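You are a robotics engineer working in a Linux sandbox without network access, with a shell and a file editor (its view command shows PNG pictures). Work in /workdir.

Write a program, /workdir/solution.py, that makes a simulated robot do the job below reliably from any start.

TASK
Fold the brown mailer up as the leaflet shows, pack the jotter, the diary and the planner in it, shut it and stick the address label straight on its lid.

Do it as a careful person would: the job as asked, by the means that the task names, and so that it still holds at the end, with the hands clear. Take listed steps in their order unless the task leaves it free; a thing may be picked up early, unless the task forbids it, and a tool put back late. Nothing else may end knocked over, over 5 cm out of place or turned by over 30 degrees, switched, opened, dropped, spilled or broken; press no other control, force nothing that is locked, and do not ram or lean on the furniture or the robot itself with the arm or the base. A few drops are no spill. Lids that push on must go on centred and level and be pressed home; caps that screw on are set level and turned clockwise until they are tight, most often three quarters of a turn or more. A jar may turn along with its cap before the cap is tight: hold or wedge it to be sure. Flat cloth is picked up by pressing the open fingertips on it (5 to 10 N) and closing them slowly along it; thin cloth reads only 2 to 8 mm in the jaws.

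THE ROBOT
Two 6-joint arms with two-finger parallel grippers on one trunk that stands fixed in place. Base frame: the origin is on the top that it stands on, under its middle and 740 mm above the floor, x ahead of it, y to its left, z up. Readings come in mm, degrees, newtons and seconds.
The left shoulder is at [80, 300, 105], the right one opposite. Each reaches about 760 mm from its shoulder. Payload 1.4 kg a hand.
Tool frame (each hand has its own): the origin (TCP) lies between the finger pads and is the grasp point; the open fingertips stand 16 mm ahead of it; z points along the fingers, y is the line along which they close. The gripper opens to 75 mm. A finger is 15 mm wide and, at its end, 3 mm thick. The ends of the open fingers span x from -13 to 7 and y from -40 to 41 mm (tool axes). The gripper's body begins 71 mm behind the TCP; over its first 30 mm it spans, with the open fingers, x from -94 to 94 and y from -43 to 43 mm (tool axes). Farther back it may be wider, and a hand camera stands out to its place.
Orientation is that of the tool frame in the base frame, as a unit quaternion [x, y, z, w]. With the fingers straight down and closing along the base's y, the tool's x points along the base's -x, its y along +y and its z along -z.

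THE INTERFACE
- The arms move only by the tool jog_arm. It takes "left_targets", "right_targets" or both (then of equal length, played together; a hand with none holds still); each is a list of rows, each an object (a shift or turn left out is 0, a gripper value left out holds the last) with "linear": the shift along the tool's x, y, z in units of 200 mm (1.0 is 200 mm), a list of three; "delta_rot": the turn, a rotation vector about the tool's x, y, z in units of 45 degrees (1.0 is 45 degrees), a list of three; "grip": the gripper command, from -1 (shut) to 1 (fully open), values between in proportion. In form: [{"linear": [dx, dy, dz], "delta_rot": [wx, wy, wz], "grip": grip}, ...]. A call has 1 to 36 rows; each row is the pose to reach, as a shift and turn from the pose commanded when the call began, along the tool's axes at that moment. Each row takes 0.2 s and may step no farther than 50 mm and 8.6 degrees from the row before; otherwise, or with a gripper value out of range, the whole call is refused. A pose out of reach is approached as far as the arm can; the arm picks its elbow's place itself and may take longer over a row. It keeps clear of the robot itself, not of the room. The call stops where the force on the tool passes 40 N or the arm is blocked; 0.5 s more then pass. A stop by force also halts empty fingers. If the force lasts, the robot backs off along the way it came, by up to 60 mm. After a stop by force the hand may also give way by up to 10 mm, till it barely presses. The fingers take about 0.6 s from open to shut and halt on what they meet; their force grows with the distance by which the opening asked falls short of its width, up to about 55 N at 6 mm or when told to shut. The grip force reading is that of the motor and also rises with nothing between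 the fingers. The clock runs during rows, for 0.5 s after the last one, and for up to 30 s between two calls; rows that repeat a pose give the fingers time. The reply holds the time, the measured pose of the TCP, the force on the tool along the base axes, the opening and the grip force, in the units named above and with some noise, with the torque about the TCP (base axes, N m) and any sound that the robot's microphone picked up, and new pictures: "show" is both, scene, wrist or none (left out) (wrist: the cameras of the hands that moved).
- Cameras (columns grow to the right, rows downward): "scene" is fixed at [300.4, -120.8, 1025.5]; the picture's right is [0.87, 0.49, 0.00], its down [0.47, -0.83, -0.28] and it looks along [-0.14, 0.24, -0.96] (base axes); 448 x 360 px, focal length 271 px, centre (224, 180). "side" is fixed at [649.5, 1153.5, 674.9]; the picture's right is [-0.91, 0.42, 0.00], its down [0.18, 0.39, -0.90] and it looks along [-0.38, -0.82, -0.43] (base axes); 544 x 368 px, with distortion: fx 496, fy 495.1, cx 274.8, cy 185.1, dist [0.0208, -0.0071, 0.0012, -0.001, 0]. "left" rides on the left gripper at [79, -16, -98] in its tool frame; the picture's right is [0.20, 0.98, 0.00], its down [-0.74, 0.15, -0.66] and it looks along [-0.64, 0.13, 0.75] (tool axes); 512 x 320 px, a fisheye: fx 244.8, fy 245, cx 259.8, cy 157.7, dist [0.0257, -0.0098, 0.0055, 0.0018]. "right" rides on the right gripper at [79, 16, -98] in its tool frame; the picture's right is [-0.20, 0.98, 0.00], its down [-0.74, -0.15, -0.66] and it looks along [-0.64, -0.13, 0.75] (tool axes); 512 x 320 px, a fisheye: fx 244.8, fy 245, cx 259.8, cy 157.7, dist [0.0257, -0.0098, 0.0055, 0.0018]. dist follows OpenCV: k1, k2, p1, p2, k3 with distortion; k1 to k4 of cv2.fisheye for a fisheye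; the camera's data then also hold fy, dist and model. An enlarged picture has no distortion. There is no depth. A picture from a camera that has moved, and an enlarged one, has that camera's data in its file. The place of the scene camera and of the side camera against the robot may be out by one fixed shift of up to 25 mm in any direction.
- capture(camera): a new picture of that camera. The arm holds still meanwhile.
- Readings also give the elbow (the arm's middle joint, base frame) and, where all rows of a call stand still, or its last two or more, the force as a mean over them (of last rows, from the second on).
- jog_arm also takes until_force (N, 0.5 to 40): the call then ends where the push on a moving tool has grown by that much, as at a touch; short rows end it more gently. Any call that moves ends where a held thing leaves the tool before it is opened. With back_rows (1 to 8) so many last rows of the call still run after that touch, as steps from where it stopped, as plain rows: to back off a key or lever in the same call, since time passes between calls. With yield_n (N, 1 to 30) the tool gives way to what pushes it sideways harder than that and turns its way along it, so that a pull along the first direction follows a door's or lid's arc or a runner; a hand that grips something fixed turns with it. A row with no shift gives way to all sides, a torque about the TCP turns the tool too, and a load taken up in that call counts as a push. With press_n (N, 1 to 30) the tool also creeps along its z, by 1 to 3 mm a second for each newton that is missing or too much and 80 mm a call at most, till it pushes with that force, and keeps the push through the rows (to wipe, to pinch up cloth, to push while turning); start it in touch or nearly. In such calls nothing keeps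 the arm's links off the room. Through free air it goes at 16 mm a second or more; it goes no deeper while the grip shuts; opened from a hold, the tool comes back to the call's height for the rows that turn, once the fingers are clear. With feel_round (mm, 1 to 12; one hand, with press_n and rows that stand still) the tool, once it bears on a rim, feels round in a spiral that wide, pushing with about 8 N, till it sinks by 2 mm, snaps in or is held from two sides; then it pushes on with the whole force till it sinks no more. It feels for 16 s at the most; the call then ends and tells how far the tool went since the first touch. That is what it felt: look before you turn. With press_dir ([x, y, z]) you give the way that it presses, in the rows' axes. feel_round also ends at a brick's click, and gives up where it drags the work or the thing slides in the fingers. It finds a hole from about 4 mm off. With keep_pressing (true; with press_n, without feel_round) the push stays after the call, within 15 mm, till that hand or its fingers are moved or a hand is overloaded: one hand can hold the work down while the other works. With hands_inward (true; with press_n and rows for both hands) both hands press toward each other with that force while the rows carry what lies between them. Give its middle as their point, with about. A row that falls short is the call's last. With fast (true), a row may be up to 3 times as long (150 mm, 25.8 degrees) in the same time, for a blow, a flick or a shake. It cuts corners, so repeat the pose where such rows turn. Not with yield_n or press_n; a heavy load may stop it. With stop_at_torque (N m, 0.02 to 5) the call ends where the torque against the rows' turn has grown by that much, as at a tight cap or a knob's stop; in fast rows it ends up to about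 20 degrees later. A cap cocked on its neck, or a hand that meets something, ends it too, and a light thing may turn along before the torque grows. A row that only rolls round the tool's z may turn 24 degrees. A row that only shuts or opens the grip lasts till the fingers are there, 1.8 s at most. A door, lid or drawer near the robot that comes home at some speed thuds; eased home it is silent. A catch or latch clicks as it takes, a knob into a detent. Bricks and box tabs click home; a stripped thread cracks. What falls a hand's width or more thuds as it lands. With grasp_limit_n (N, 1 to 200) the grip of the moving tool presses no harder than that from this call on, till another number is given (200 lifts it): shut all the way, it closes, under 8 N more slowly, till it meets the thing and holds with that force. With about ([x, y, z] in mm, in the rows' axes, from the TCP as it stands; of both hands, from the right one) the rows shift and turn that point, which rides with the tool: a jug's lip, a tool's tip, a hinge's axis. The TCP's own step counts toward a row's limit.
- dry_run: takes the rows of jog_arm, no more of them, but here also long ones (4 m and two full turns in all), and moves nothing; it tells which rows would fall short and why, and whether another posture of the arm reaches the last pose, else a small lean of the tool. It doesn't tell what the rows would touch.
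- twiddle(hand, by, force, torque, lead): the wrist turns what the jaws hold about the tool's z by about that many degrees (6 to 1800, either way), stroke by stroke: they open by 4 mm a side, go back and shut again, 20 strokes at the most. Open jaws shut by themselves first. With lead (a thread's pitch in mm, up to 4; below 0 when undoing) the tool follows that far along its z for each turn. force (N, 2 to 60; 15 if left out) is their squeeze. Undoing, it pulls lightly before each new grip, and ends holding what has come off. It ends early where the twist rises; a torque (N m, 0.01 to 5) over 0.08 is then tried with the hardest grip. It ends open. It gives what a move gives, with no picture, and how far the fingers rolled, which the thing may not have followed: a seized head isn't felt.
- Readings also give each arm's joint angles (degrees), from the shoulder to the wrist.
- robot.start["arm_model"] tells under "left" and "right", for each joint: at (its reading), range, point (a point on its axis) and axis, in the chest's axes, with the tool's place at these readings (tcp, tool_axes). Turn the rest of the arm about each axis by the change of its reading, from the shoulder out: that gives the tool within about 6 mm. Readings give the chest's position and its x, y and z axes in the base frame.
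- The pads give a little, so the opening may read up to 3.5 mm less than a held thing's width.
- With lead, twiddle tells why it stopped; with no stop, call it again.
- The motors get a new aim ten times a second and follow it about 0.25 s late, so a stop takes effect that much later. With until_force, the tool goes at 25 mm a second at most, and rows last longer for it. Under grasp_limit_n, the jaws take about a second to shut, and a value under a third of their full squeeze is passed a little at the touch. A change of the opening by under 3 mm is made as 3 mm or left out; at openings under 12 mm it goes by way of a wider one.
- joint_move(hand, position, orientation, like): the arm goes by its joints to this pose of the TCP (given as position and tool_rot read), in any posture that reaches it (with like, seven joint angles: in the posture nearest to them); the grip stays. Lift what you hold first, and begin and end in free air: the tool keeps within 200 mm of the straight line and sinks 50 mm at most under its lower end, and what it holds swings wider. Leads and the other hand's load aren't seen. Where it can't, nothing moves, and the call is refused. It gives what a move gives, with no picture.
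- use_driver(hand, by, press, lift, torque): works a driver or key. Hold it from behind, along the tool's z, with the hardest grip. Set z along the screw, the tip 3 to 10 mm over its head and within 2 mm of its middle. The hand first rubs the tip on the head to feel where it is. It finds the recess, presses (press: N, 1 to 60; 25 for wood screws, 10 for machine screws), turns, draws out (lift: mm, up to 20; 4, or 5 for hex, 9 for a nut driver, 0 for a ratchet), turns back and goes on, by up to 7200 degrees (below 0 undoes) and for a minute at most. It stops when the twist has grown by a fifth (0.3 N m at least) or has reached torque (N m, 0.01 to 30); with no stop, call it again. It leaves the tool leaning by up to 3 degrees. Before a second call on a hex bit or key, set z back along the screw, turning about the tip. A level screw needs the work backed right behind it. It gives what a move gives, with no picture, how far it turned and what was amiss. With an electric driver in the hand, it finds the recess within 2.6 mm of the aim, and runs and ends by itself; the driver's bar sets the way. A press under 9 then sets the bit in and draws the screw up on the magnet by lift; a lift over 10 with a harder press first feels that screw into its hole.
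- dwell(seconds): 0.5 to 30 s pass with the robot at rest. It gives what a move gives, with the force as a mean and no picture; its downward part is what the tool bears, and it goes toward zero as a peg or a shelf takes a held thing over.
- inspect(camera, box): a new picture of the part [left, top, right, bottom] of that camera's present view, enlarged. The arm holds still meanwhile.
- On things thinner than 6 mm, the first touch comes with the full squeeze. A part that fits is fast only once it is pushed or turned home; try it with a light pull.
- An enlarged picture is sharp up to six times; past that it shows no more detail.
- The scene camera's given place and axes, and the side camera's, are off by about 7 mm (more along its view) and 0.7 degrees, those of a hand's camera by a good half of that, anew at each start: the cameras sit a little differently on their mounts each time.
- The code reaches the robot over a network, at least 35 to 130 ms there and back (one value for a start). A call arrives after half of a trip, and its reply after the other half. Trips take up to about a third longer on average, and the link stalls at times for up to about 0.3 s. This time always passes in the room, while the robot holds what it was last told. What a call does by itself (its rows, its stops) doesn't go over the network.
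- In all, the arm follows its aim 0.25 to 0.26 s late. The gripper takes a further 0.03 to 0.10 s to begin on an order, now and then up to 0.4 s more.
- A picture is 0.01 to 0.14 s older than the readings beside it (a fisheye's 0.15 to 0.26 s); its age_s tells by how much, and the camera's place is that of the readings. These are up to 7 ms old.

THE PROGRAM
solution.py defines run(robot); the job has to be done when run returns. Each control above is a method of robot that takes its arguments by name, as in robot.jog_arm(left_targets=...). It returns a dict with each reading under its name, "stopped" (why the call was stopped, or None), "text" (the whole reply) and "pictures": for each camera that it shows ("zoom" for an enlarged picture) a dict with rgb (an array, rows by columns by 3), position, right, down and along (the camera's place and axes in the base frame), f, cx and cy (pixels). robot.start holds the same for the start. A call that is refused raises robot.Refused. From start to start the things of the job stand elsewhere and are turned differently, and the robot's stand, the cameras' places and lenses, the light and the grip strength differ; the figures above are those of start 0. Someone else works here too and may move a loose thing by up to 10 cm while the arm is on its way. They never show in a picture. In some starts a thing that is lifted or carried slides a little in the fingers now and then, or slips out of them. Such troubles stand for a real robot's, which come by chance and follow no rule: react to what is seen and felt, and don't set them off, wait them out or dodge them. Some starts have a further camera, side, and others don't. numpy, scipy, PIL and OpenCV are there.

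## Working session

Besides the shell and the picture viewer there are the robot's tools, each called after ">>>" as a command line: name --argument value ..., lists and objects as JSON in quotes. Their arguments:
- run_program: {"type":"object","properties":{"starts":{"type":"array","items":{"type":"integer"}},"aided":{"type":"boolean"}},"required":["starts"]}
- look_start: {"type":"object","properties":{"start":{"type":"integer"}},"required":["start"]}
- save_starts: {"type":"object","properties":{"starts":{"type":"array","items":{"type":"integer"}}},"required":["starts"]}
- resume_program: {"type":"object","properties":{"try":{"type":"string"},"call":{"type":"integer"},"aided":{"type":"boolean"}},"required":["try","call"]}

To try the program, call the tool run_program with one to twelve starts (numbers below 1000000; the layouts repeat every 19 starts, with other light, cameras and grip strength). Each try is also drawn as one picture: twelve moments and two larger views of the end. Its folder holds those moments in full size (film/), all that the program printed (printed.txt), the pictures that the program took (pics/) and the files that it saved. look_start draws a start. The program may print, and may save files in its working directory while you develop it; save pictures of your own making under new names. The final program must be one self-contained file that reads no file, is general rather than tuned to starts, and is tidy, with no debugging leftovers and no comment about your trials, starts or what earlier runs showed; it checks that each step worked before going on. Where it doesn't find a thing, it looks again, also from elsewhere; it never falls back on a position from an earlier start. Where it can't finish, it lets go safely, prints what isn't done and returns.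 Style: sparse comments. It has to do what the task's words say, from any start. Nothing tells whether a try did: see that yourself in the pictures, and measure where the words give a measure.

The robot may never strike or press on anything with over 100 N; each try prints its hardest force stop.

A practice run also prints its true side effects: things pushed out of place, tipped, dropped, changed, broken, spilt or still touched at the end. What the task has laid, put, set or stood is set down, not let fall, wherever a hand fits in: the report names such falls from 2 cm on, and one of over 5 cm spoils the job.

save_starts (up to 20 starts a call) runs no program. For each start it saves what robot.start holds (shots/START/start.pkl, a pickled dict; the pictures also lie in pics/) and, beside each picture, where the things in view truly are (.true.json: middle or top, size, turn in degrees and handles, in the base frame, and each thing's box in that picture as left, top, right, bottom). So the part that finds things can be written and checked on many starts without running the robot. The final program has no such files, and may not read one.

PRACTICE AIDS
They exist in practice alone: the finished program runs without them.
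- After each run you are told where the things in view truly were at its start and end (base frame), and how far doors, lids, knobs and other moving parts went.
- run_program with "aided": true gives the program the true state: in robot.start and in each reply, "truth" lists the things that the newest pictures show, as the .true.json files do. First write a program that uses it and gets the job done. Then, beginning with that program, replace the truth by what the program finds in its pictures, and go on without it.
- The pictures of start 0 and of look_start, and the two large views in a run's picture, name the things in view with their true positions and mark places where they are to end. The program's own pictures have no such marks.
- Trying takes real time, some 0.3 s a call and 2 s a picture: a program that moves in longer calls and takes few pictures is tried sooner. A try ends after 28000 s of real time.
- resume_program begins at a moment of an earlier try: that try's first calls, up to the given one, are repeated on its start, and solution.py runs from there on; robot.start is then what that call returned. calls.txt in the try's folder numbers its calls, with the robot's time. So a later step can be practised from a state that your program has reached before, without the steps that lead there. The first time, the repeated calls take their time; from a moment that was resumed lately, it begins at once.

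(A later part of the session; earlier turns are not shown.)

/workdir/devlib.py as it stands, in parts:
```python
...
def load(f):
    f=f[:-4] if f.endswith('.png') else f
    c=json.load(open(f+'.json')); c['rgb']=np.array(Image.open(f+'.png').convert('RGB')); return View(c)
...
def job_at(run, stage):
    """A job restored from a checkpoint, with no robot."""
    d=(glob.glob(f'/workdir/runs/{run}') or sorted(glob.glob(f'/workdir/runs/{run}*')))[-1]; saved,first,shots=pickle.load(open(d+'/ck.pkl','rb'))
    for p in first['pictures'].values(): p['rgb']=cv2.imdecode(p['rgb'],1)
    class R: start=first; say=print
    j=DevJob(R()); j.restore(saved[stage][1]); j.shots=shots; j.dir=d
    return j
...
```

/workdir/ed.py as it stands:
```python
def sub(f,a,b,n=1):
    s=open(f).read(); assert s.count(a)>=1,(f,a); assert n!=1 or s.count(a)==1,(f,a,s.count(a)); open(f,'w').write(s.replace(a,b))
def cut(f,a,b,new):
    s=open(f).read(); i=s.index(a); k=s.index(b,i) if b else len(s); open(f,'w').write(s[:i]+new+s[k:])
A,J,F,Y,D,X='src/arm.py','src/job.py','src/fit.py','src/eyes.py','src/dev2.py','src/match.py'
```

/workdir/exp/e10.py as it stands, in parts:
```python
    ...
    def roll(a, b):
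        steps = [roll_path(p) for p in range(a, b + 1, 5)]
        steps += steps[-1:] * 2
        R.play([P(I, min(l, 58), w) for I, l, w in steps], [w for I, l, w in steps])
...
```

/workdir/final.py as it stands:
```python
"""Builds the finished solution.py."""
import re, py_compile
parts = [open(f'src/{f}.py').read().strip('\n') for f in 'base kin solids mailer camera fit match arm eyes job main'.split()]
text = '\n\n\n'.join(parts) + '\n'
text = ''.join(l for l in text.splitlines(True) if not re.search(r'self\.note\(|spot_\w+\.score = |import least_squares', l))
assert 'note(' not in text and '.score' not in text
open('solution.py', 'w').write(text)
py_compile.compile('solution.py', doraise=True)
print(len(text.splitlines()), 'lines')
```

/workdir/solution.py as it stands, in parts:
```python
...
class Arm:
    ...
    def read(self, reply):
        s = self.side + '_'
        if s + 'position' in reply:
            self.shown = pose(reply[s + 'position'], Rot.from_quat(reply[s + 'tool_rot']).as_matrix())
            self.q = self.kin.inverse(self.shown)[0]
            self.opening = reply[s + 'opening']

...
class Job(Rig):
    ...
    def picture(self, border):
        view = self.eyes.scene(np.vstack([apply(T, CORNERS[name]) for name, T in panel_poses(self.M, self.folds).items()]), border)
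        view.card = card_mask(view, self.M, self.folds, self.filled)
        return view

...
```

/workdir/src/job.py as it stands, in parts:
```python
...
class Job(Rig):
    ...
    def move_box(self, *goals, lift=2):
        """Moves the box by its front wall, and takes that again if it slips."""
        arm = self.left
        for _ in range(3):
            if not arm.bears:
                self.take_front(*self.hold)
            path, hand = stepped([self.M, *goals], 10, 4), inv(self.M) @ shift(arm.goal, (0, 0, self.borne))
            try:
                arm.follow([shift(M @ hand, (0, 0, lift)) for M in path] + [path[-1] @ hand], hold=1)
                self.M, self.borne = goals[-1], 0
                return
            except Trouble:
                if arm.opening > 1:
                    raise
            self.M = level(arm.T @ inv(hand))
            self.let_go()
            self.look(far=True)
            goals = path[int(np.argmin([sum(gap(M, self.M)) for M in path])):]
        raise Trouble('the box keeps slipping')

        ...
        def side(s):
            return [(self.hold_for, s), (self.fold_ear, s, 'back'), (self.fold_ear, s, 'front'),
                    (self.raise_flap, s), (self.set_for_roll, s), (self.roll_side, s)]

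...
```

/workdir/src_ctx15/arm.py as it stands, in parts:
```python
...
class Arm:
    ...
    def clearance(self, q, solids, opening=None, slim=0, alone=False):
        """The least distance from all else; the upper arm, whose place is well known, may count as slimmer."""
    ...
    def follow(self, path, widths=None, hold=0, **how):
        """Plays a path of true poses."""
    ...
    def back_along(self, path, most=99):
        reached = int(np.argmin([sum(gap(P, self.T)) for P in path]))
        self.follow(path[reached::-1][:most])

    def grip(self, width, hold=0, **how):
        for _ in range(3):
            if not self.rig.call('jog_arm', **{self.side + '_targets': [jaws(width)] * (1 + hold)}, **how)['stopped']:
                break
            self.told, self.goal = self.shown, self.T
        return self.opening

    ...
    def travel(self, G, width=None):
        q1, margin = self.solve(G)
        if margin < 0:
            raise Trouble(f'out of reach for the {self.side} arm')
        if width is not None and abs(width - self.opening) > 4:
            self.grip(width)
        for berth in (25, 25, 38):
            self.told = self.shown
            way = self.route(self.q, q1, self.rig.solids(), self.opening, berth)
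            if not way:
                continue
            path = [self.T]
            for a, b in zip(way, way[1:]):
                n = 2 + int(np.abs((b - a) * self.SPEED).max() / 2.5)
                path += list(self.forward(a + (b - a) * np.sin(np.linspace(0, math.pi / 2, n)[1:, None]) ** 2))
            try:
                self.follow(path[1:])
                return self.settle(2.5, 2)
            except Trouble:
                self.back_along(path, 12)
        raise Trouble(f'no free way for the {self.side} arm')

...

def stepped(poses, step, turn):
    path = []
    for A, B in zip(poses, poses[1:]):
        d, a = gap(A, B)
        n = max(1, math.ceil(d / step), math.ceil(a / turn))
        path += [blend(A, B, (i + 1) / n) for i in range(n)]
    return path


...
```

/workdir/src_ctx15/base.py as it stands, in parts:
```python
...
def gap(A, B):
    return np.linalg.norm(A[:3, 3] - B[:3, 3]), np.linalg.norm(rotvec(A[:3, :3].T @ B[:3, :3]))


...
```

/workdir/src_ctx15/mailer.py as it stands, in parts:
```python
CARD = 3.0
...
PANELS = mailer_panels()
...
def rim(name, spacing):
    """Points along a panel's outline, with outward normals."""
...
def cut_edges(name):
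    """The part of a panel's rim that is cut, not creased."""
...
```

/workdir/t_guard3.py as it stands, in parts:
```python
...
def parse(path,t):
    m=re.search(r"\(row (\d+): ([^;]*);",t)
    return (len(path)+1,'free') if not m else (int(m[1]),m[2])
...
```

```bash
cd /workdir && cp -r src src_ctx16 && python3 - <<'E'
from ed import *
sub(A,"""            row = int((re.findall(r'row (\\d+)', why) or [1])[0])
""","""            if 'broke the call off' in why and misses < 5:
                self.told, todo, misses = self.shown, todo[nearest([P for P, _ in part], self.shown):], misses + 1
                continue
            row = int((re.findall(r'row (\\d+)', why) or [1])[0])
""")
sub(A,"""        reached = int(np.argmin([sum(gap(P, self.T)) for P in path]))
        self.follow(path[reached::-1][:most])
""","""        self.follow(path[nearest(path, self.T)::-1][:most])
""")
sub(A,"""def stepped(poses, step, turn):""","""def nearest(path, T):
    return int(np.argmin([sum(gap(P, T)) for P in path]))


def stepped(poses, step, turn):""")
sub(J,"goals = path[int(np.argmin([sum(gap(M, self.M)) for M in path])):]","goals = path[nearest(path, self.M):]")
sub(A,"""        if width is not None and abs(width - self.opening) > 4:
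            self.grip(width)
""","""        if width is not None and abs(width - self.opening) > 4:
            if width > self.opening and self.clearance(self.q, self.rig.feet, width, alone=True) < 0:
                self.travel(G)  # too near the robot itself to open here
            self.grip(width)
""")
E
cat src/eyes.py src/match.py; sed -n 40,107p src/base.py; cat src/camera.py
```

```text
ARM_ERRORS = np.array([1, 1.5, 1.5, 2, 3, 4, 7, 7, 5, 0.5, 0.8, 3, 3, 7, 0.4, 0.4, 0.4])
SCENE_ERRORS = vec(15, 15, 18, 0.7, 0.7, 0.7)


class Eyes:
    def __init__(self, rig):
        self.rig, pictures = rig, rig.start['pictures']
        self.grey = {name: colour_cast(pic['rgb']) for name, pic in pictures.items()}
        self.wide, self.scene_fix = View(pictures['scene']), np.eye(4)
        self.cameras = {arm: inv(arm.shown) @ View(pictures[arm.side]).T for arm in rig.arms}
        self.fixed = np.vstack([[(0, 0, 10, 58)], [(0, 0, z, 38) for z in range(30, 800, 35)], *rig.columns.values()])

    def scene(self, points=None, border=25, margin=8):
        """The scene camera's picture, enlarged around the points."""
        if points is None:
            pic = self.rig.call('capture', camera='scene')['pictures']['scene']
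        else:
            uv = self.wide.project(points, self.scene_fix @ self.wide.T)
            size = vec(*self.wide.card.shape[::-1])
            half = size * np.clip(((np.ptp(uv, axis=0) + border * self.wide.f / 500) / size).max(), 1 / 6, 1) / 2
            centre = np.clip((uv.min(0) + uv.max(0)) / 2, half, size - half)
            box = np.r_[centre - half, centre + half].round().astype(int).tolist()
            pic = self.rig.call('inspect', camera='scene', box=box)['pictures']['zoom']
        view = View(pic, self.grey['scene'])
        view.T = self.scene_fix @ view.given
        view.hide(np.vstack([self.fixed] + [arm.balls() + (0, 0, 0, margin) for arm in self.rig.arms]))
        return view

    def hand(self, arm):
        view = View(self.rig.call('capture', camera=arm.side)['pictures'][arm.side], self.grey[arm.side])
        view.arm, view.q, view.T = arm, arm.q, self.camera(arm, arm.q)
        own = moved(arm.T, hand_balls(arm.side, arm.opening)[:26]) + (0, 0, 0, 3)
        view.hide(np.vstack([self.fixed, own, arm.other.balls() + (0, 0, 0, 8)]))
        return view

    def camera(self, arm, q):
        return arm.forward(q) @ self.cameras[arm] @ arm.mount

    def postures(self, arm, point, slants, scatter, above=(0, 0), aside=0):
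        """Free postures in which the hand camera sees the point, so many degrees off the picture's middle."""
        random = np.random.default_rng(0)
        angles = random.uniform((0, slants[0], 0, 200, -scatter, -scatter), (360, slants[1], 360, 400, scatter, scatter), (20000, 6))
        C = np.tile(np.eye(4), (len(angles), 1, 1))
        C[:, :3, :3] = Rot.from_euler('ZYZ', angles[:, :3], degrees=True).as_matrix() @ DOWN
        C[:, :3, 3] = point + np.c_[angles[:, 4:], np.zeros(len(C))] - angles[:, 3:4] * C[:, :3, 2]
        off = random.uniform((-aside, above[0]), (aside, above[1]), (len(C), 2))
        C[:, :3, :3] = C[:, :3, :3] @ Rot.from_euler('YX', -off, degrees=True).as_matrix()
        T = C @ inv(self.cameras[arm])
        q, margin = arm.solve(T)
        q = q[(margin > 8) & (T[:, 2, 3] > 70) & (T[:, 2, 2] < 0) & (T[:, 0, 3] > 170) & (C[:, 2, 3] > 130)][:400]
        return q[arm.clearance(q, self.rig.solids()) > 38] if len(q) else q

    def peer(self, arm, points, slants=(0, 55), aside=45):
        """The hand camera's pictures of these places."""
        for point in points:
            for q in sorted(self.postures(arm, point, slants, 0, (12, 22), aside), key=lambda q: np.linalg.norm((q - arm.q) * arm.SPEED))[:3]:
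                try:
                    arm.travel(arm.forward(q), 75)
                except Trouble:
                    continue
                yield self.hand(arm)
                break

    def viewpoints(self, arm, point, count):
        """Poses, as unlike as may be, from which the hand camera looks down at the blank."""
        q = self.postures(arm, point, (0, 65), 70)
        picked = [arm.q]
        for _ in range(min(count, len(q))):
            picked.append(q[np.linalg.norm((q[:, None] - picked) * (2, 1, 1, 1, 1, 0.5), axis=2).min(1).argmax()])
        todo, at = picked[1:], arm.q
        while todo:
            at = todo.pop(int(np.argmin([np.linalg.norm((p - at) * arm.SPEED) for p in todo])))
            yield arm.forward(at)

    def adjust(self, M, scene, sights, u):
        """Fits the errors of both arms and of the cameras so that all pictures of the flat blank agree."""
        def take(u):
            for arm, p in zip(self.rig.arms, u[:34].reshape(2, -1) * ARM_ERRORS):
                arm.offsets, arm.mount = p[:6], pose(p[11:14], from_rotvec(p[14:]))
                arm.place = pose(arm.kin.foot + p[6:9], from_rotvec((*p[9:11], 0))) @ pose(-arm.kin.foot)
            self.scene_fix = nudged(scene.view.given, u[34:40] * SCENE_ERRORS) @ inv(scene.view.given)
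            return M @ flat_pose(*u[40:] * (50, 50, 10))

        def errors(u):
            poses = dict.fromkeys(PANELS, take(u))
            parts = [e.errors(self.camera(e.view.arm, e.view.q), poses) for e in sights]
            return np.concatenate([tamed(e, 2) / 5 for e in parts]
                                  + [tamed(scene.errors(self.scene_fix @ scene.view.given, poses), 1) / 1.5, u])

        u = descend(errors, u, 12, 0.002)
        return u, take(u)

    def table_edge(self, views):
        """Where, ahead of the robot, all pictures show a straight border in the table's plane."""
        xs, ys = np.arange(280.0, 480.0), np.arange(-250.0, 500.0, 5)
        best = []
        for slant in np.linspace(-0.024, 0.024, 9):
            grid = np.stack(np.broadcast_arrays(xs[:, None] + slant * (ys - 100), ys, 0.0), -1)
            score = np.zeros(len(xs) - 4)
            for view in views:
                uv = view.project(grid)
                light, seen = view.sample(view.light, uv), view.sample(view.clear * (view.card < 0.3), uv) > 0.9
                step = np.clip(light[4:] - light[:-4], -0.15, 0.15) * (seen[4:] & seen[:-4])
                score += np.abs(step.reshape(len(score), -1, 10).sum(2)).sum(1)
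            best.append(((score - np.median(score)).max(), xs[score.argmax() + 2]))
        return max(best)[1]
BOOK = vec(54, 85, 16)
BOOK_BALLS = np.array([(x, y, 8, 12) for x in (-17, 17) for y in (-32, 0, 32)], float)
COVERS = {'jotter': (-0.35, 0.32), 'diary': (0.36, 0.30), 'planner': (0.35, -0.23)}
SPINE = (0.1, -0.4)
LABEL = (-40, 40, -29, 29)
FEEDER = (-103, 14, -59, 59)


def match(view, image, plane, inner, outer, reach, yaws, step, holes):
    """The pose in the plane at which the image is highest in the inner rectangle over the rest of the outer ones."""
    def grid(half):
        t = np.arange(-math.ceil(half / step), math.ceil(half / step) + 1) * float(step)
        return np.stack([*np.meshgrid(t, t, indexing='ij'), np.zeros((len(t), len(t)))], -1)

    def cover(P, x0, x1, y0, y1):
        depth = np.minimum(np.minimum(P[..., 0] - x0, x1 - P[..., 0]), np.minimum(P[..., 1] - y0, y1 - P[..., 1]))
        return np.clip(depth / step + 0.5, 0, 1).astype(np.float32)

    def mean(mask):
        visible = cv2.matchTemplate(seen, mask, cv2.TM_CCORR)
        return cv2.matchTemplate(values, mask, cv2.TM_CCORR) / np.maximum(visible, 1), visible / mask.sum()

    near, places = grid(1.3 * np.abs(outer).max()), grid(reach)
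    uv = view.project(apply(plane, grid(near.max() + places.max())))
    seen = view.sample(view.clear, uv)
    values = cv2.morphologyEx(view.sample(np.float32(image), uv), cv2.MORPH_CLOSE, np.ones((int(holes / step) | 1,) * 2)) * seen
    best = -9, None
    for yaw in yaws:
        P = near @ rot(EZ, yaw)
        mask = cover(P, *inner)
        (high, a), (low, b) = mean(mask), mean(np.max([cover(P, *r) for r in outer], 0) - mask)
        score = np.where((a > 0.65) & (b > 0.4), high - low, -9)
        at = np.unravel_index(score.argmax(), score.shape)
        if score[at] > best[0]:
            best = score[at], plane @ flat_pose(*places[at][:2], yaw)
    return best


def likeness(view, tint):
    along = view.tint @ np.float32(unit(tint))
    across = np.abs(view.tint @ np.float32(unit(tint)[::-1] * (1, -1)))
    return np.clip(np.minimum((along - 0.18) / 0.12, (0.45 * along - across) / 0.05), 0, 1)


def spot_book(view, name, near, reach, least, others=()):
    """The book's pose within reach of the given one, or None."""
    covers, purple, top = [likeness(view, COVERS[name])], likeness(view, SPINE), pose((0, 0, 13))
    if name == 'diary':  # its orange is stronger than the card's, by how much depends on the light; in glare it is redder
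        glare = cv2.medianBlur(covers[0] * np.clip(view.red / 0.04 - 1.5, 0, 1), 5)
        covers = [np.maximum(covers[0] * np.clip((view.tint[..., 0] - floor) / 0.08, 0, 1), glare) for floor in (0.24, 0.4)]
    spine = 0.7 * purple
    for T in others:
        corners = view.project(apply(T @ top, [(-30, -46, 0), (30, -46, 0), (30, 46, 0), (-30, 46, 0)]))
        cv2.fillConvexPoly(spine, np.clip(corners, -5e3, 5e3).astype(np.int32), 0)
    T = near @ top
    for reach, yaws, step in ((reach, range(0, 180, 10), 4), (8, range(-10, 11, 2), 1.5)):
        score, T = max((match(view, np.maximum(cover, spine), T, (-27, 27, -43, 43), [(-35, 35, -51, 51)], reach, yaws, step, 30)
                        for cover in covers), key=lambda found: found[0])
        spot_book.score = score
        if score < 0.3:
            return None
    face = view.project(apply(T, [(x, y, 0) for x in range(-24, 25, 3) for y in range(-45, 46, 3)]))
    spineless = name == 'diary' and view.sample(purple, face).mean() < 0.025 and view.sample(view.clear, face).mean() > 0.85
    spot_book.score = score * (-1 if spineless else 1)
    return T @ inv(top) if score > least and not spineless else None


def spot_label(view, near, reach, turn, outer, contrast):
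    """The white label, on its feeder or on whatever else is darker."""
    T = near
    for reach, yaws, step in ((reach, range(-turn, turn + 1, 6), 4), (8, range(-6, 7), 1)):
        score, T = match(view, view.light, T, LABEL, outer + [(-46, 46, -35, 35)], reach, yaws, step, 10)
        spot_label.score = score
        if score < contrast:
            return None
        outer = []
    return T


def pose(p=(0, 0, 0), R=None):
    T = np.eye(4)
    T[:3, 3] = p
    if R is not None:
        T[:3, :3] = R
    return T


def inv(T):
    return pose(-T[:3, :3].T @ T[:3, 3], T[:3, :3].T)


def apply(T, P):
    return np.asarray(P, float) @ T[:3, :3].T + T[:3, 3]


def hinge(point, axis, deg):
    R = rot(axis, deg)
    return pose(point - R @ point, R)


def blend(A, B, t):
    w = rotvec(A[:3, :3].T @ B[:3, :3])
    return pose(A[:3, 3] + t * (B[:3, 3] - A[:3, 3]), A[:3, :3] @ from_rotvec(t * w))


def gap(A, B):
    return np.linalg.norm(A[:3, 3] - B[:3, 3]), np.linalg.norm(rotvec(A[:3, :3].T @ B[:3, :3]))


def wrap(a, period=360.0):
    return (a + period / 2) % period - period / 2


def aim(z, x=None, y=None):
    """Tool axes with the fingers along z, and x or y as near as may be to the one given."""
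    z = unit(z)
    if x is not None:
        y = unit(np.cross(z, x))
    x = unit(np.cross(y, z))
    return np.column_stack([x, np.cross(z, x), z])


def shift(T, d):
    return pose(T[:3, 3] + d, T[:3, :3])


def flat_pose(x, y, yaw, z=0.0):
    return pose((x, y, z), rot(EZ, yaw))


def heading(v):
    return math.degrees(math.atan2(v[1], v[0]))


def yaw_of(T):
    return heading(T[:3, 1]) - 90


def toward(az, lean, roll=0):
    """Fingers leaning from straight down toward an azimuth; at roll 0 the camera trails them."""
    return rot(EZ, az) @ rot(EY, -lean) @ DOWN @ rot(EZ, roll)


def tip_at(p, R, part=(-2, 0, 16)):
    return pose(np.asarray(p, float) - R @ np.asarray(part, float), R)
def log_colour(rgb):
    """Red over green, green over blue, and brightness, all as logarithms."""
    f = np.log(cv2.GaussianBlur(np.asarray(rgb, np.float32), (0, 0), 0.8) + 8)
    return np.dstack([f[..., 0] - f[..., 1], f[..., 1] - f[..., 2], f[..., 1]])


def colour_cast(rgb):
    tints = log_colour(rgb)[..., :2].reshape(-1, 2)
    grey = np.zeros(2)
    for reach in (0.16, 0.1, 0.06):
        grey = np.median(tints[np.linalg.norm(tints - grey, axis=1) < reach], 0)
    return grey


class View:
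    """A picture with its camera. T takes camera axes (right, down, along) to the base frame."""

    def __init__(self, pic, grey=(0, 0)):
        self.rgb = np.asarray(pic['rgb'])
        axes = np.column_stack([pic['right'], pic['down'], pic['along']])
        self.T = self.given = pose(pic['position'], Rot.from_matrix(axes).as_matrix())
        self.f = vec(pic['f'], pic.get('fy', pic['f']))
        self.c = vec(pic['cx'], pic['cy']) - 0.5
        self.model, self.dist = pic.get('model'), pic.get('dist')
        colour = log_colour(self.rgb)
        self.tint, self.light = colour[..., :2] - np.float32(grey), np.ascontiguousarray(colour[..., 2])
        self.brown = self.tint @ np.float32(BROWN / (BROWN @ BROWN))
        self.red = self.tint @ np.float32(unit(BROWN[::-1] * (1, -1)))
        self.card = np.clip(np.minimum((self.brown - 0.55) / 0.22, (0.11 - np.abs(self.red)) / 0.04), 0, 1)
        burnt = (self.rgb[..., 0] > 245) & (self.rgb.min(2) < 230) & (np.abs(self.tint[..., 1] - 0.12) > 0.2)
        self.tint[burnt, 0] = np.maximum(self.tint[burnt, 0], 1.3 * np.abs(self.tint[burnt, 1]))  # red beyond the camera's range
        self.clear = (self.rgb.max(2) > 14).astype(np.float32)

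    def project(self, P, T=None):
        p = apply(inv(self.T if T is None else T), P)
        x, y, z = p[..., 0], p[..., 1], p[..., 2]
        if self.model == 'fisheye':
            r = np.hypot(x, y) + 1e-9
            a = np.minimum(np.arctan2(r, z), 1.6)
            k = a * (1 + sum(d * a ** (2 * i + 2) for i, d in enumerate(self.dist))) / r
            u, v = k * x, k * y
        else:
            u, v = x / np.maximum(z, 1), y / np.maximum(z, 1)
        return np.stack([u, v], -1) * self.f + self.c

    def sample(self, image, uv):
        uv = np.clip(uv, -1e4, 1e4).astype(np.float32)
        flat = uv.reshape(-1, uv.shape[-2], 2)
        return cv2.remap(image, flat[..., 0], flat[..., 1], cv2.INTER_LINEAR).reshape(uv.shape[:-1] + image.shape[2:])

    def hide(self, balls):
        """Marks what lies behind the balls as not seen."""
        turn = np.linspace(0, 2 * math.pi, 12, endpoint=False)[:, None]
        for *centre, r in balls:
            ray = centre - self.T[:3, 3]
            if ray @ self.T[:3, 2] > r:
                a = unit(np.cross(ray, self.T[:3, 0]))
                ring = centre + r * (np.cos(turn) * a + np.sin(turn) * np.cross(unit(ray), a))
                cv2.fillConvexPoly(self.clear, np.clip(self.project(ring), -5e3, 5e3).round().astype(np.int32), 0)
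```

```bash
cd /workdir && cat src/kin.py src/mailer.py src/fit.py; cat devlib.py | head -60
```

```text
def spin(axis, radians):
    i, j = (axis + 1) % 3, (axis + 2) % 3
    R = np.zeros(np.shape(radians) + (3, 3))
    R[..., axis, axis] = 1
    R[..., i, i] = R[..., j, j] = np.cos(radians)
    R[..., j, i], R[..., i, j] = np.sin(radians), -np.sin(radians)
    return R


class Kinematics:
    """One arm: a turn, three pitch joints, a side swing and a roll. Poses and angles may be stacked."""

    def __init__(self, model, chest):
        at = np.array(model['at'])[JOINTS]
        self.lo, self.hi = np.array(model['range'])[JOINTS].T
        self.square = vec(0, 0, 90, 90, 90, 0)
        T, points, axes = np.eye(4), [], []
        for j, change in zip(JOINTS, self.square - at):
            point, axis = model['point'][j] + chest, unit(model['axis'][j])
            points.append(apply(T, point))
            axes.append(T[:3, :3] @ axis)
            T = T @ hinge(point, axis, change)
        tcp = apply(T, model['tcp'] + chest)
        self.foot = vec(*points[0][:2], 0)
        self.sign = np.sign([axes[0][2], axes[4][0], axes[5][2]])
        wrist = vec(points[5][0], points[5][1], points[4][2])
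        corners = [complex(p[0] - self.foot[0], p[2]) for p in (*points[1:4], wrist)]
        self.shoulder, self.links = corners[0], np.diff(corners)
        self.wrist = DOWN @ (wrist - tcp)

    def skeleton(self, q):
        """Shoulder, elbow, pitch joint and wrist."""
        d = np.radians(np.asarray(q, float) - self.square)
        steps = self.links * np.exp(-1j * np.cumsum(d[..., 1:4], -1))
        c = self.shoulder + np.cumsum(np.concatenate([0 * steps[..., :1], steps], -1), -1)
        az = self.sign[0] * d[..., :1]
        return self.foot + np.stack([c.real * np.cos(az), c.real * np.sin(az), c.imag], -1)

    def forward(self, q):
        d = np.radians(np.asarray(q, float) - self.square)
        R = (spin(2, self.sign[0] * d[..., 0]) @ spin(1, d[..., 1:4].sum(-1)) @ spin(0, self.sign[1] * d[..., 4])
             @ spin(2, self.sign[2] * d[..., 5]) @ DOWN)
        T = np.zeros(d.shape[:-1] + (4, 4))
        T[..., :3, :3], T[..., :3, 3], T[..., 3, 3] = R, self.skeleton(q)[..., 3, :] - R @ self.wrist, 1
        return T

    def inverse(self, T):
        """Joint angles, and what is left of the arm's stretch."""
        T = np.asarray(T)
        w = T[..., :3, 3] + T[..., :3, :3] @ self.wrist - self.foot
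        az = np.arctan2(w[..., 1], w[..., 0])
        R = T[..., :3, :3] @ DOWN
        c, s = np.cos(az)[..., None], np.sin(az)[..., None]
        x, y, z = c * R[..., 0, :] + s * R[..., 1, :], c * R[..., 1, :] - s * R[..., 0, :], R[..., 2, :]
        pitch, swing, roll = np.arctan2(x[..., 2], z[..., 2]), -np.arcsin(np.clip(y[..., 2], -1, 1)), np.arctan2(y[..., 0], y[..., 1])
        span = np.hypot(w[..., 0], w[..., 1]) + 1j * w[..., 2] - self.links[2] * np.exp(-1j * pitch) - self.shoulder
        a, b, reach = *np.abs(self.links[:2]), np.abs(span)
        upper = np.angle(span) + np.arccos(np.clip((a * a + reach ** 2 - b * b) / (2 * a * reach), -1, 1))
        fore = np.angle(span - a * np.exp(1j * upper))
        first, second = np.angle(self.links[0]) - upper, np.angle(self.links[1]) - fore
        d = np.stack([self.sign[0] * az, first, second - first, pitch - second, self.sign[1] * swing, self.sign[2] * roll], -1)
        return self.square + np.degrees(d), (a + b - 6 - reach) / 2
CARD = 3.0
BROWN = vec(0.16, 0.22)


def mirrored(half):
    return half + [(x, -y) for x, y in half[::-1]]


def mailer_panels():
    """Each panel: its parent, its crease (a point, and the axis that folds it in) and its outline on the flat blank."""
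    notch = [(124 - 11 * math.cos(a), 11 * math.sin(a)) for a in np.radians([15, 45, 70, 90])]
    round_end = [(-275 - 22 * math.sin(a), 60.3 + 22 * math.cos(a)) for a in np.radians([90, 68, 45, 22, 0])]
    wing = [(-126.5, 87.5), (-128, 96), (-132, 105), (-139, 114.5), (-149, 124), (-162, 134.5), (-176, 143),
            (-212, 143), (-232, 87.5)]
    ear = [(62, 95), (122, 95), (119.5, 125), (105.5, 149.5), (65.5, 149.5), (62, 146)]
    inner = [(56.2, 169.8), (53.3, 233), (42, 233), (41, 235.7), (22, 235.7), (21, 233)]
    inner += [(-x, y) for x, y in inner[::-1]]
    panels = {
        'base': (None, None, None, mirrored([(-59, 98), (59, 98)])),
        'front': ('base', (59, 0), -EY, mirrored(notch + [(124, 95), (59, 95)])),
        'back': ('base', (-59, 0), EY, mirrored([(-124, 95), (-59, 95)])),
        'lid': ('back', (-124, 0), EY, mirrored([(-239, 87.5), (-124, 87.5)])),
        'tuck': ('lid', (-239, 0), EY, mirrored(round_end + [(-239, 82.3)])),
    }
    for s, tag in ((1, '+'), (-1, '-')):
        for name, parent, y, outline in (
                ('front ear', 'front', 95, ear),
                ('back ear', 'back', 95, [(-x, y) for x, y in ear]),
                ('wing', 'lid', 87.5, wing),
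                ('outer', 'base', 98, [(-60.5, 98), (60.5, 98), (60.5, 163.3), (-60.5, 163.3)]),
                ('top', 'outer' + tag, 163.3, [(-56.5, 163.3), (56.5, 163.3), (56.5, 169.8), (-56.5, 169.8)]),
                ('inner', 'top' + tag, 169.8, inner)):
            panels[name + tag] = (parent, (0, s * y), s * EX, [(u, s * v) for u, v in outline])
    return panels


PANELS = mailer_panels()


def panel_poses(M, folds):
    """Where each panel's flat coordinates lie, for the mailer's pose M and the creases' angles."""
    out = {}
    for name, (parent, point, axis, _) in PANELS.items():
        out[name] = M if parent is None else out[parent] @ hinge(vec(*point, CARD / 2), axis, folds.get(name, 0.0))
    return out


def inside(outline, P):
    """Which of the points lie within the outline."""
    hit = np.zeros(P.shape[:-1], bool)
    for (x0, y0), (x1, y1) in zip(outline, outline[1:] + outline[:1]):
        if y0 != y1:
            hit ^= ((y0 > P[..., 1]) != (y1 > P[..., 1])) & (P[..., 0] < x0 + (P[..., 1] - y0) * (x1 - x0) / (y1 - y0))
    return hit


def rim(name, spacing):
    """Points along a panel's outline, with outward normals."""
    outline = np.array(PANELS[name][3], float)
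    after = np.roll(outline, -1, 0)
    turn = np.sign(np.sum(outline[:, 0] * after[:, 1] - outline[:, 1] * after[:, 0]))
    points, normals = [], []
    for a, b in zip(outline, after):
        length = np.linalg.norm(b - a)
        n = max(1, round(length / spacing))
        for t in (np.arange(n) + 0.5) / n:
            points.append([*(a + t * (b - a)), 0])
            normals.append(turn * vec(b[1] - a[1], a[0] - b[0], 0) / length)
    return np.array(points), np.array(normals)


def cut_edges(name):
    """The part of a panel's rim that is cut, not creased."""
    points, normals = rim(name, 5)
    cut = np.ones(len(points), bool)
    for other, (parent, _, axis, outline) in PANELS.items():
        if name == parent or other == PANELS[name][0]:
            cut &= ~inside(outline, points + normals)
    return points, normals, cut


RIMS = {name: cut_edges(name) for name in PANELS}
CORNERS = {name: np.array([(*p, CARD / 2) for p in stepped_outline]) for name, stepped_outline in
           ((name, [a + t * (b - a) for a, b in zip(np.array(p[3], float), np.roll(p[3], -1, 0))
                    for t in np.arange(0, 1, 1 / math.ceil(np.linalg.norm(b - a) / 30))]) for name, p in PANELS.items())}


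def crease_frame(M, folds, name):
    """On the crease: x leads from the parent out into the unfolded panel, y is the way it folds, z runs along."""
    parent, point, axis, _ = PANELS[name]
    return panel_poses(M, folds)[parent] @ pose((*point, CARD / 2), np.column_stack([np.cross(EZ, axis), EZ, axis]))
def silhouette(view, C, M, folds, shrink):
    """The mailer as the camera at C would see it, in a picture made so many times smaller."""
    h, w = view.card.shape
    image = np.zeros((h, w), np.uint8)
    for name, T in panel_poses(M, folds).items():
        uv = np.clip(view.project(apply(T, CORNERS[name]), C), -2e3, 2e3)
        cv2.fillPoly(image, [np.round(uv * 16).astype(np.int32)], 255, cv2.LINE_AA, 4)
    return reduced(image, shrink).astype(np.float32) / 255


def reduced(image, shrink):
    return cv2.resize(image, None, fx=1 / shrink, fy=1 / shrink, interpolation=cv2.INTER_AREA)


def glow(view):
    """Sunlit card throws brown light on the table. Unlike card, that fades into the grey without an edge."""
    brown = cv2.GaussianBlur(view.brown, (0, 0), 1.5)
    even = np.uint8(np.hypot(*np.gradient(brown)) < 0.027)
    table = even & cv2.erode(np.uint8(brown < 0.62), np.ones((9, 9)))
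    for _ in range(80):
        table = even & cv2.dilate(table, None)
    return cv2.dilate(table, None)


def enclosed(mask):
    mask = np.uint8(mask)
    return np.float32(cv2.drawContours(mask, cv2.findContours(mask, cv2.RETR_EXTERNAL, cv2.CHAIN_APPROX_SIMPLE)[0], -1, 1, -1))


def card_mask(view, M, folds, filled):
    """Once the mailer is filled, the books and the label are holes in the brown, which a hand may border on."""
    card = view.card * (1 - glow(view))
    if not filled:
        return card
    expected = silhouette(view, view.T, M, folds, 1)
    card = np.maximum(card, expected * (np.abs(view.red) > 0.11))
    return np.max([card, enclosed(card > 0.6), expected * enclosed((card > 0.6) | (view.clear < 0.5))], 0)


def align(view, state, n, blurs=(20, 10, 4)):
    """Lays the silhouette on the brown in the picture. state(u) gives camera, mailer and folds for n unit errors."""
    u = np.zeros(n)
    for blur in blurs:
        shrink = max(2, blur // 2)
        card, clear = reduced(view.card, shrink), reduced(view.clear, shrink)

        def errors(u):
            image = (silhouette(view, *state(u), shrink) - card) * clear
            return np.r_[cv2.GaussianBlur(image, (0, 0), blur / shrink).ravel() * shrink / 8, 0.5 * u]

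        u = descend(errors, u, 8, 0.05 + blur / 100)
    return u


def descend(errors, u, rounds, step):
    e = errors(u)
    for _ in range(rounds):
        J = np.column_stack([(errors(u + d) - e) / step for d in step * np.eye(len(u))])
        move = -np.linalg.solve(J.T @ J, J.T @ e)
        trials = [(errors(u + k * move), k) for k in (0.5, 1, 2)]
        better, k = min(trials, key=lambda t: t[0] @ t[0])
        if better @ better >= e @ e:
            break
        u, e = u + k * move, better
        if np.abs(k * move).max() < 0.02:
            break
    return u


def misfit(view, M, folds):
    """The share of the mailer's silhouette on which picture and model disagree."""
    model, clear = silhouette(view, view.T, M, folds, 2), reduced(view.clear, 2)
    near = cv2.dilate(model, np.ones((21, 21)))
    return ((np.abs(model - reduced(view.card, 2)) * near * clear).sum() + 300) / ((model * clear).sum() + 300)


def first_card(poses, eye, P):
    """How far beyond each point the ray from the eye first meets card: below 0 in front of it, inf for none."""
    rays = P - eye
    length = np.linalg.norm(rays, axis=1)
    nearest = np.full(len(P), np.inf)
    for name, T in poses.items():
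        e, d = apply(inv(T), eye), rays @ T[:3, :3]
        t = (CARD / 2 - e[2]) / np.where(np.abs(d[:, 2]) < 1e-6, 1e-6, d[:, 2])
        hit = inside(PANELS[name][3], e + t[:, None] * d) & (t > 0)
        nearest = np.where(hit, np.minimum(nearest, (t - 1) * length), nearest)
    return nearest


class Edges:
    """The mailer's outline against what is not card, as expected in a view and as found there."""

    def __init__(self, view, C, M, folds, reach):
        self.view, eye, poses = view, C[:3, 3], panel_poses(M, folds)
        local, owner, P, N, along = [], [], [], [], []
        for i, (name, T) in enumerate(poses.items()):
            points, normals, _ = RIMS[name]
            e = apply(inv(T), eye)
            points = points + np.outer((((e - points) * normals).sum(1) > 0) != (e[2] > CARD / 2), CARD * EZ)
            local.append(points)
            owner += [i] * len(points)
            P.append(apply(T, points))
            N.append(normals @ T[:3, :3].T)
            along.append(np.cross(normals, EZ) @ T[:3, :3].T)
        local, owner, P, N, along = np.vstack(local), np.array(owner), np.vstack(P), np.vstack(N), np.vstack(along)
        out = np.cross(along, P - eye)
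        out *= (np.sign((out * N).sum(1)) / np.linalg.norm(out, axis=1))[:, None]
        keep = np.isinf(first_card(poses, eye, P + 2.5 * out)) & np.isinf(first_card(poses, eye, P + 6 * out))
        keep &= np.isfinite(first_card(poses, eye, P - 5 * out))
        uv = view.project(P, C)
        n = view.project(P + along, C) - uv
        n = n[:, ::-1] * (1, -1) / (np.linalg.norm(n, axis=1)[:, None] + 1e-9)
        n *= np.sign(((view.project(P + out, C) - uv) * n).sum(1))[:, None]
        keep &= view.sample(view.clear, uv[:, None] + np.array([-4, 0, 4])[:, None] * n[:, None]).min(1) > 0.9
        self.expected, t = int(keep.sum()), np.arange(-reach - 2, reach + 2.1, 0.5)
        line = uv[:, None] + t[:, None] * n[:, None]
        brown = view.sample(view.brown, line)
        brown = np.clip(brown, -0.2, np.maximum(1.3, brown[:, -6:].mean(1, keepdims=True) + 0.9))
        drop, t = (brown[:, :-8] - brown[:, 8:]) * (view.sample(view.clear, line[:, 4:-4]) > 0.9), t[4:-4]
        at = (drop * (1 - 0.3 * (t / reach) ** 2)).argmax(1)
        peak = drop[np.arange(len(at)), at]
        weight = np.maximum(drop - 0.6 * peak[:, None], 0) * (np.abs(t - t[at, None]) < 3) + 1e-9
        keep &= peak > 0.35
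        self.found = (uv + ((weight * t).sum(1) / weight.sum(1))[:, None] * n)[keep]
        self.local, self.owner, self.normals = local[keep], owner[keep], n[keep]

    def errors(self, C, poses):
        """In pixels."""
        T = np.array(list(poses.values()))[self.owner]
        P = np.einsum('nij,nj->ni', T[:, :3, :3], self.local) + T[:, :3, 3]
        return ((self.view.project(P, C) - self.found) * self.normals).sum(1)


def tamed(e, scale):
    return np.sign(e) * scale * np.sqrt(np.log1p((e / scale) ** 2))


def refine(view, state, u, reaches=(8, 4, 3)):
    for reach in reaches:
        edges = Edges(view, *state(u), reach)

        def errors(u):
            C, M, folds = state(u)
            return np.r_[tamed(edges.errors(C, panel_poses(M, folds)), reach / 4) / 2, u]

        u = descend(errors, u, 5, 0.002)
    C, M, folds = state(u)
    edges.good = int((np.abs(edges.errors(C, panel_poses(M, folds))) < 1.3).sum())
    return u, edges


def nudged(T, u):
    return pose(T[:3, 3] + u[:3], from_rotvec(u[3:]) @ T[:3, :3])


def fit_mailer(view, M, folds, slack, loose):
    """The misfit, pose and folds of the mailer in a picture. slack (six figures) and loose (by crease) tell how far they may be out."""
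    spread, start = np.r_[slack, list(loose.values())], np.array([folds.get(name, 0.0) for name in loose])
    axes = np.eye(len(spread))

    def state(u):
        d = u * spread
        return view.T, M @ pose(d[:3], from_rotvec(d[3:6])), {**folds, **dict(zip(loose, start + d[6:]))}

    def aligned(u, which, blurs):
        return u + align(view, lambda v: state(u + v @ axes[which]), len(axes[which]), blurs) @ axes[which]

    if slack[0] > 20:
        guesses = [aligned(turn * axes[5], [0, 1, 5], (40, 20, 8)) for turn in (0, -1.5, 1.5)]
        guesses = [min(guesses, key=lambda u: misfit(view, *state(u)[1:]))]
    else:
        guesses = [0 * spread, aligned(0 * spread, [0, 1, 5], (8, 4))]
    guesses += [aligned(guesses[-1] + turn * axes[6:7].sum(0), spread > 4, (8, 4)) for turn in (0, -1.5, 1.5)[:3 if spread[6:].max(initial=0) > 4 else 1]]
    fits = []
    for u, edges in (refine(view, state, u) for u in guesses):
        miss = misfit(view, *state(u)[1:])
        fits.append((miss - 0.1 * edges.good / (edges.expected + 10), miss, *state(u)[1:]))
    return min(fits, key=lambda fit: fit[0])[1:]
import json,pickle,glob,sys,os
from PIL import Image
for _f in ("base","kin","model","solids","mailer","camera","fit","match","arm","eyes","job","dev","dev2"): exec(open(f'/workdir/src/{_f}.py').read())
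def load(f):
    f=f[:-4] if f.endswith('.png') else f
    c=json.load(open(f+'.json')); c['rgb']=np.array(Image.open(f+'.png').convert('RGB')); return View(c)
def save(im,f='v/a.png'): Image.fromarray(im).save(f)
def tile(ims,cols):
    h=max(i.shape[0] for i in ims); w=max(i.shape[1] for i in ims)
    out=np.zeros((h*((len(ims)+cols-1)//cols),w*cols,3),'u1')
    for k,i in enumerate(ims): out[k//cols*h:k//cols*h+i.shape[0],k%cols*w:k%cols*w+i.shape[1]]=i if i.ndim==3 else i[...,None]
    return out
def truth0(i):
    T={}
    for f in glob.glob(f'/workdir/shots/{i}/pics/*.true.json'):
        for t in json.load(open(f))['things']: T.setdefault(t['name'],t)
    return T
def true_M(i):
    T=truth0(i); c=np.array(T['brown mailer']['centre'][:2]); return pose((*c,0),rot(EZ,T['brown mailer']['yaw']-90))
np.set_printoptions(precision=1,suppress=True,linewidth=200)
def overlay(v,C,M,folds,edges=None,k=1):
    im=(v.rgb*(0.6+0.4*v.clear[...,None])).astype('u1'); im=cv2.resize(im,None,fx=k,fy=k,interpolation=cv2.INTER_CUBIC)
    for n,T in panel_poses(M,folds).items():
        cv2.polylines(im,[np.round(((np.clip(v.project(apply(T,CORNERS[n]),C),-2e3,2e3)+.5)*k-.5)*16).astype('i4')],True,(0,255,255),1,cv2.LINE_AA,4)
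    if edges is not None:
        for a,b in (edges.found+.5)*k: cv2.circle(im,(int(a),int(b)),1,(255,0,0),-1)
    return im
def job_at(run, stage):
    """A job restored from a checkpoint, with no robot."""
    d=(glob.glob(f'/workdir/runs/{run}') or sorted(glob.glob(f'/workdir/runs/{run}*')))[-1]; saved,first,shots=pickle.load(open(d+'/ck.pkl','rb'))
    for p in first['pictures'].values(): p['rgb']=cv2.imdecode(p['rgb'],1)
    class R: start=first; say=print
    j=DevJob(R()); j.restore(saved[stage][1]); j.shots=shots; j.dir=d
    return j
def why(j, arm, G, opening=None, skip=()):
    """margin, and the nearest things"""
    q,m=arm.solve(G); b=arm.balls(q,opening); S=j.solids()
    names=['pole','polefoot','rear','tall','table','low','feeder']+list(j.books)+list(PANELS)
    g=dict(zip(names,solid_gaps(S,b))); g['own']=ball_gap(b[:-16],j.columns[arm.side]); g['other']=ball_gap(b,arm.other.balls())
    return round(float(m)), [(k,round(float(v))) for k,v in sorted(g.items(),key=lambda t:t[1]) if k not in skip][:4]

def part(b): return ['tip','fin','fin','wedge','fin2','wedge','wedge'][b%7] if b<14 else 'body%d'%((b-14)//4) if b<26 else ['m1','m2','m3','stalk','stalk','cam'][b-26] if b<32 else 'up' if b<38 else 'fore' if b<45 else ['link3','wrist','swing'][b-45]
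def pairs(a,b,n=4):
    d=np.linalg.norm(a[:,None,:3]-b[None,:,:3],axis=-1)-a[:,None,3]-b[None,:,3]; out={}
    for k in np.argsort(d.ravel())[:200]:
        i,j=np.unravel_index(k,d.shape); out.setdefault((part(i),part(j)),round(d[i,j]))
    return list(out.items())[:n]
def read_balls(j,arm,r):
    arm.read(r); return np.vstack([moved(arm.shown,hand_balls(arm.side,arm.opening)),link_balls(arm.kin,arm.q)])
def pics(run,kind='zoom'):
    """log index -> picture file"""
    d=sorted(glob.glob(f'/workdir/runs/{run}'))[-1]; saved,_,shots=pickle.load(open(d+'/ck.pkl','rb')); L=pickle.load(open(d+'/log.pkl','rb')); off=saved[min(saved)][0]
    fs=sorted([f for f in glob.glob(d+'/pics/*.png') if not os.path.basename(f).startswith('000')],key=lambda z:int(os.path.basename(z).split('_')[0]))
    calls=[i for i,l in enumerate(L) if l[0] in('inspect','capture')]
    return {i+off:f for i,f in zip(calls,fs[len(fs)-len(calls):])}
def near(P,n): return P[min(P,key=lambda k:(abs(k-n),k))]
def img(f): return np.array(Image.open(f).convert('RGB'))
# builds the list of looks with truth: lookset(runs) -> dicts with view
def lookset(*runs):
    out=[]
```

```bash
cd /workdir && grep -n "RIMS\|cut_edges" src/*.py *.py | grep -v "^solution\|^final_0" | cut -c1-150; python3 - <<'E'
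from ed import *
cut('src/mailer.py','def cut_edges(name):','def crease_frame',"""def corners(name):
    \"\"\"The outline with enough points on its sides to bend in a fisheye picture.\"\"\"
    outline = np.array(PANELS[name][3], float)
    sides = [np.linspace(a, b, math.ceil(np.linalg.norm(b - a) / 30), endpoint=False) for a, b in zip(outline, np.roll(outline, -1, 0))]
    return np.array([(*p, CARD / 2) for p in np.vstack(sides)])


RIMS = {name: rim(name, 5) for name in PANELS}
CORNERS = {name: corners(name) for name in PANELS}


""")
sub(F,"points, normals, _ = RIMS[name]","points, normals = RIMS[name]")
E
python3 final.py && python3 - <<'E'
import re,ast,numpy as np,collections
new={};exec(open('/workdir/solution.py').read(),new)
old={};exec(open('/workdir/final_082.py').read(),old)
for n in new['PANELS']:
    a,b=new['CORNERS'][n],old['CORNERS'][n]
    assert a.shape==b.shape and np.allclose(a,b),n
    assert np.allclose(new['RIMS'][n][0],old['RIMS'][n][0])
print('same geometry')
src=open('/workdir/solution.py').read()
t=ast.parse(src)
names=[n.name for n in ast.walk(t) if isinstance(n,(ast.FunctionDef,ast.ClassDef))]+[x.id for n in t.body if isinstance(n,ast.Assign) for y in n.targets for x in ast.walk(y) if isinstance(x,ast.Name)]
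print([n for n in set(names) if len(re.findall(r'\b'+n+r'\b',src))<2])
attrs=collections.Counter(re.findall(r'\.(\w+)',src))
print([a for a in set(re.findall(r'self\.(\w+)',src)) if attrs[a]<2 and a not in names])
print([l for l in src.splitlines() if '#' in l])
print(max(map(len,src.splitlines())), re.findall(r'open\(|truth|pickle|print\(.*',src))
E
python3 -m pyflakes solution.py 2>&1 | head
```

```text
src/fit.py:97:            points, normals, _ = RIMS[name]
src/mailer.py:72:def cut_edges(name):
src/mailer.py:82:RIMS = {name: cut_edges(name) for name in PANELS}
design.py:29:    P=panel_poses(M,folds); p=np.vstack([apply(P[n],RIMS[n][0][::3]) for n in P]); p=p[p[:,2]>lifted]; p=np.c_[p,np.full(len(p),1.5)]
dz.py:51:    P=panel_poses(M,folds); p=np.vstack([apply(P[n],RIMS[n][0][::3]) for n in P]); p=p[p[:,2]>8]; p=np.c_[p,np.full(len(p),1.5)]
1984 lines
same geometry
[]
[]
["        self.tint[burnt, 0] = np.maximum(self.tint[burnt, 0], 1.3 * np.abs(self.tint[burnt, 1]))  # red beyond the camera's range", "    if name == 'diary':  # its orange is stronger than the card's, by how much depends on the light; in glare it is redder", '        hand[..., -1, 3] += 11  # the robot keeps its camera farther from the upper arm', '                self.travel(G)  # too near the robot itself to open here', "            if T is None:  # the hand's camera may be dazzled: a place where the book has been found again counts"]
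154 ["print('The mailer is folded, packed, shut and labelled.')", 'print(f\'Stopped: {trouble}. Not done: {", ".join(todo)}.\')']
python3.13: No module named pyflakes
```

```bash
cd /workdir && cat > e1.py <<'E'
from devlib import *
for run in ('089_start168','089_start173','089_start179','089_start169'):
    j=job_at(run,2); L=pickle.load(open(j.dir+'/log.pkl','rb')); out=[]
    for i,l in enumerate(L):
        r=next((x for x in l if isinstance(x,dict) and 'left_position' in x),None)
        if r is None: continue
        for arm in j.arms:
            arm.read(r); c=arm.clearance(arm.q,j.feet,75,alone=True)
            if c<0: out.append((i,arm.side[0],round(float(c))))
    print(run,len(L),out[:40])
E
python3 e1.py
```

```text
089_start168 527 []
089_start173 539 []
089_start179 578 [(78, 'r', -1), (79, 'r', -7), (110, 'l', -6)]
089_start169 603 [(83, 'r', -4), (84, 'r', -5), (109, 'r', -27), (110, 'r', -28), (111, 'r', -22), (112, 'r', -21), (113, 'r', -15), (114, 'r', -15), (115, 'r', -5), (128, 'r', -4), (129, 'r', -5), (138, 'l', -1), (139, 'l', -10)]
```

```bash
cd /workdir && python3 final.py && cp solution.py final_090.py
```

```text
1984 lines
```

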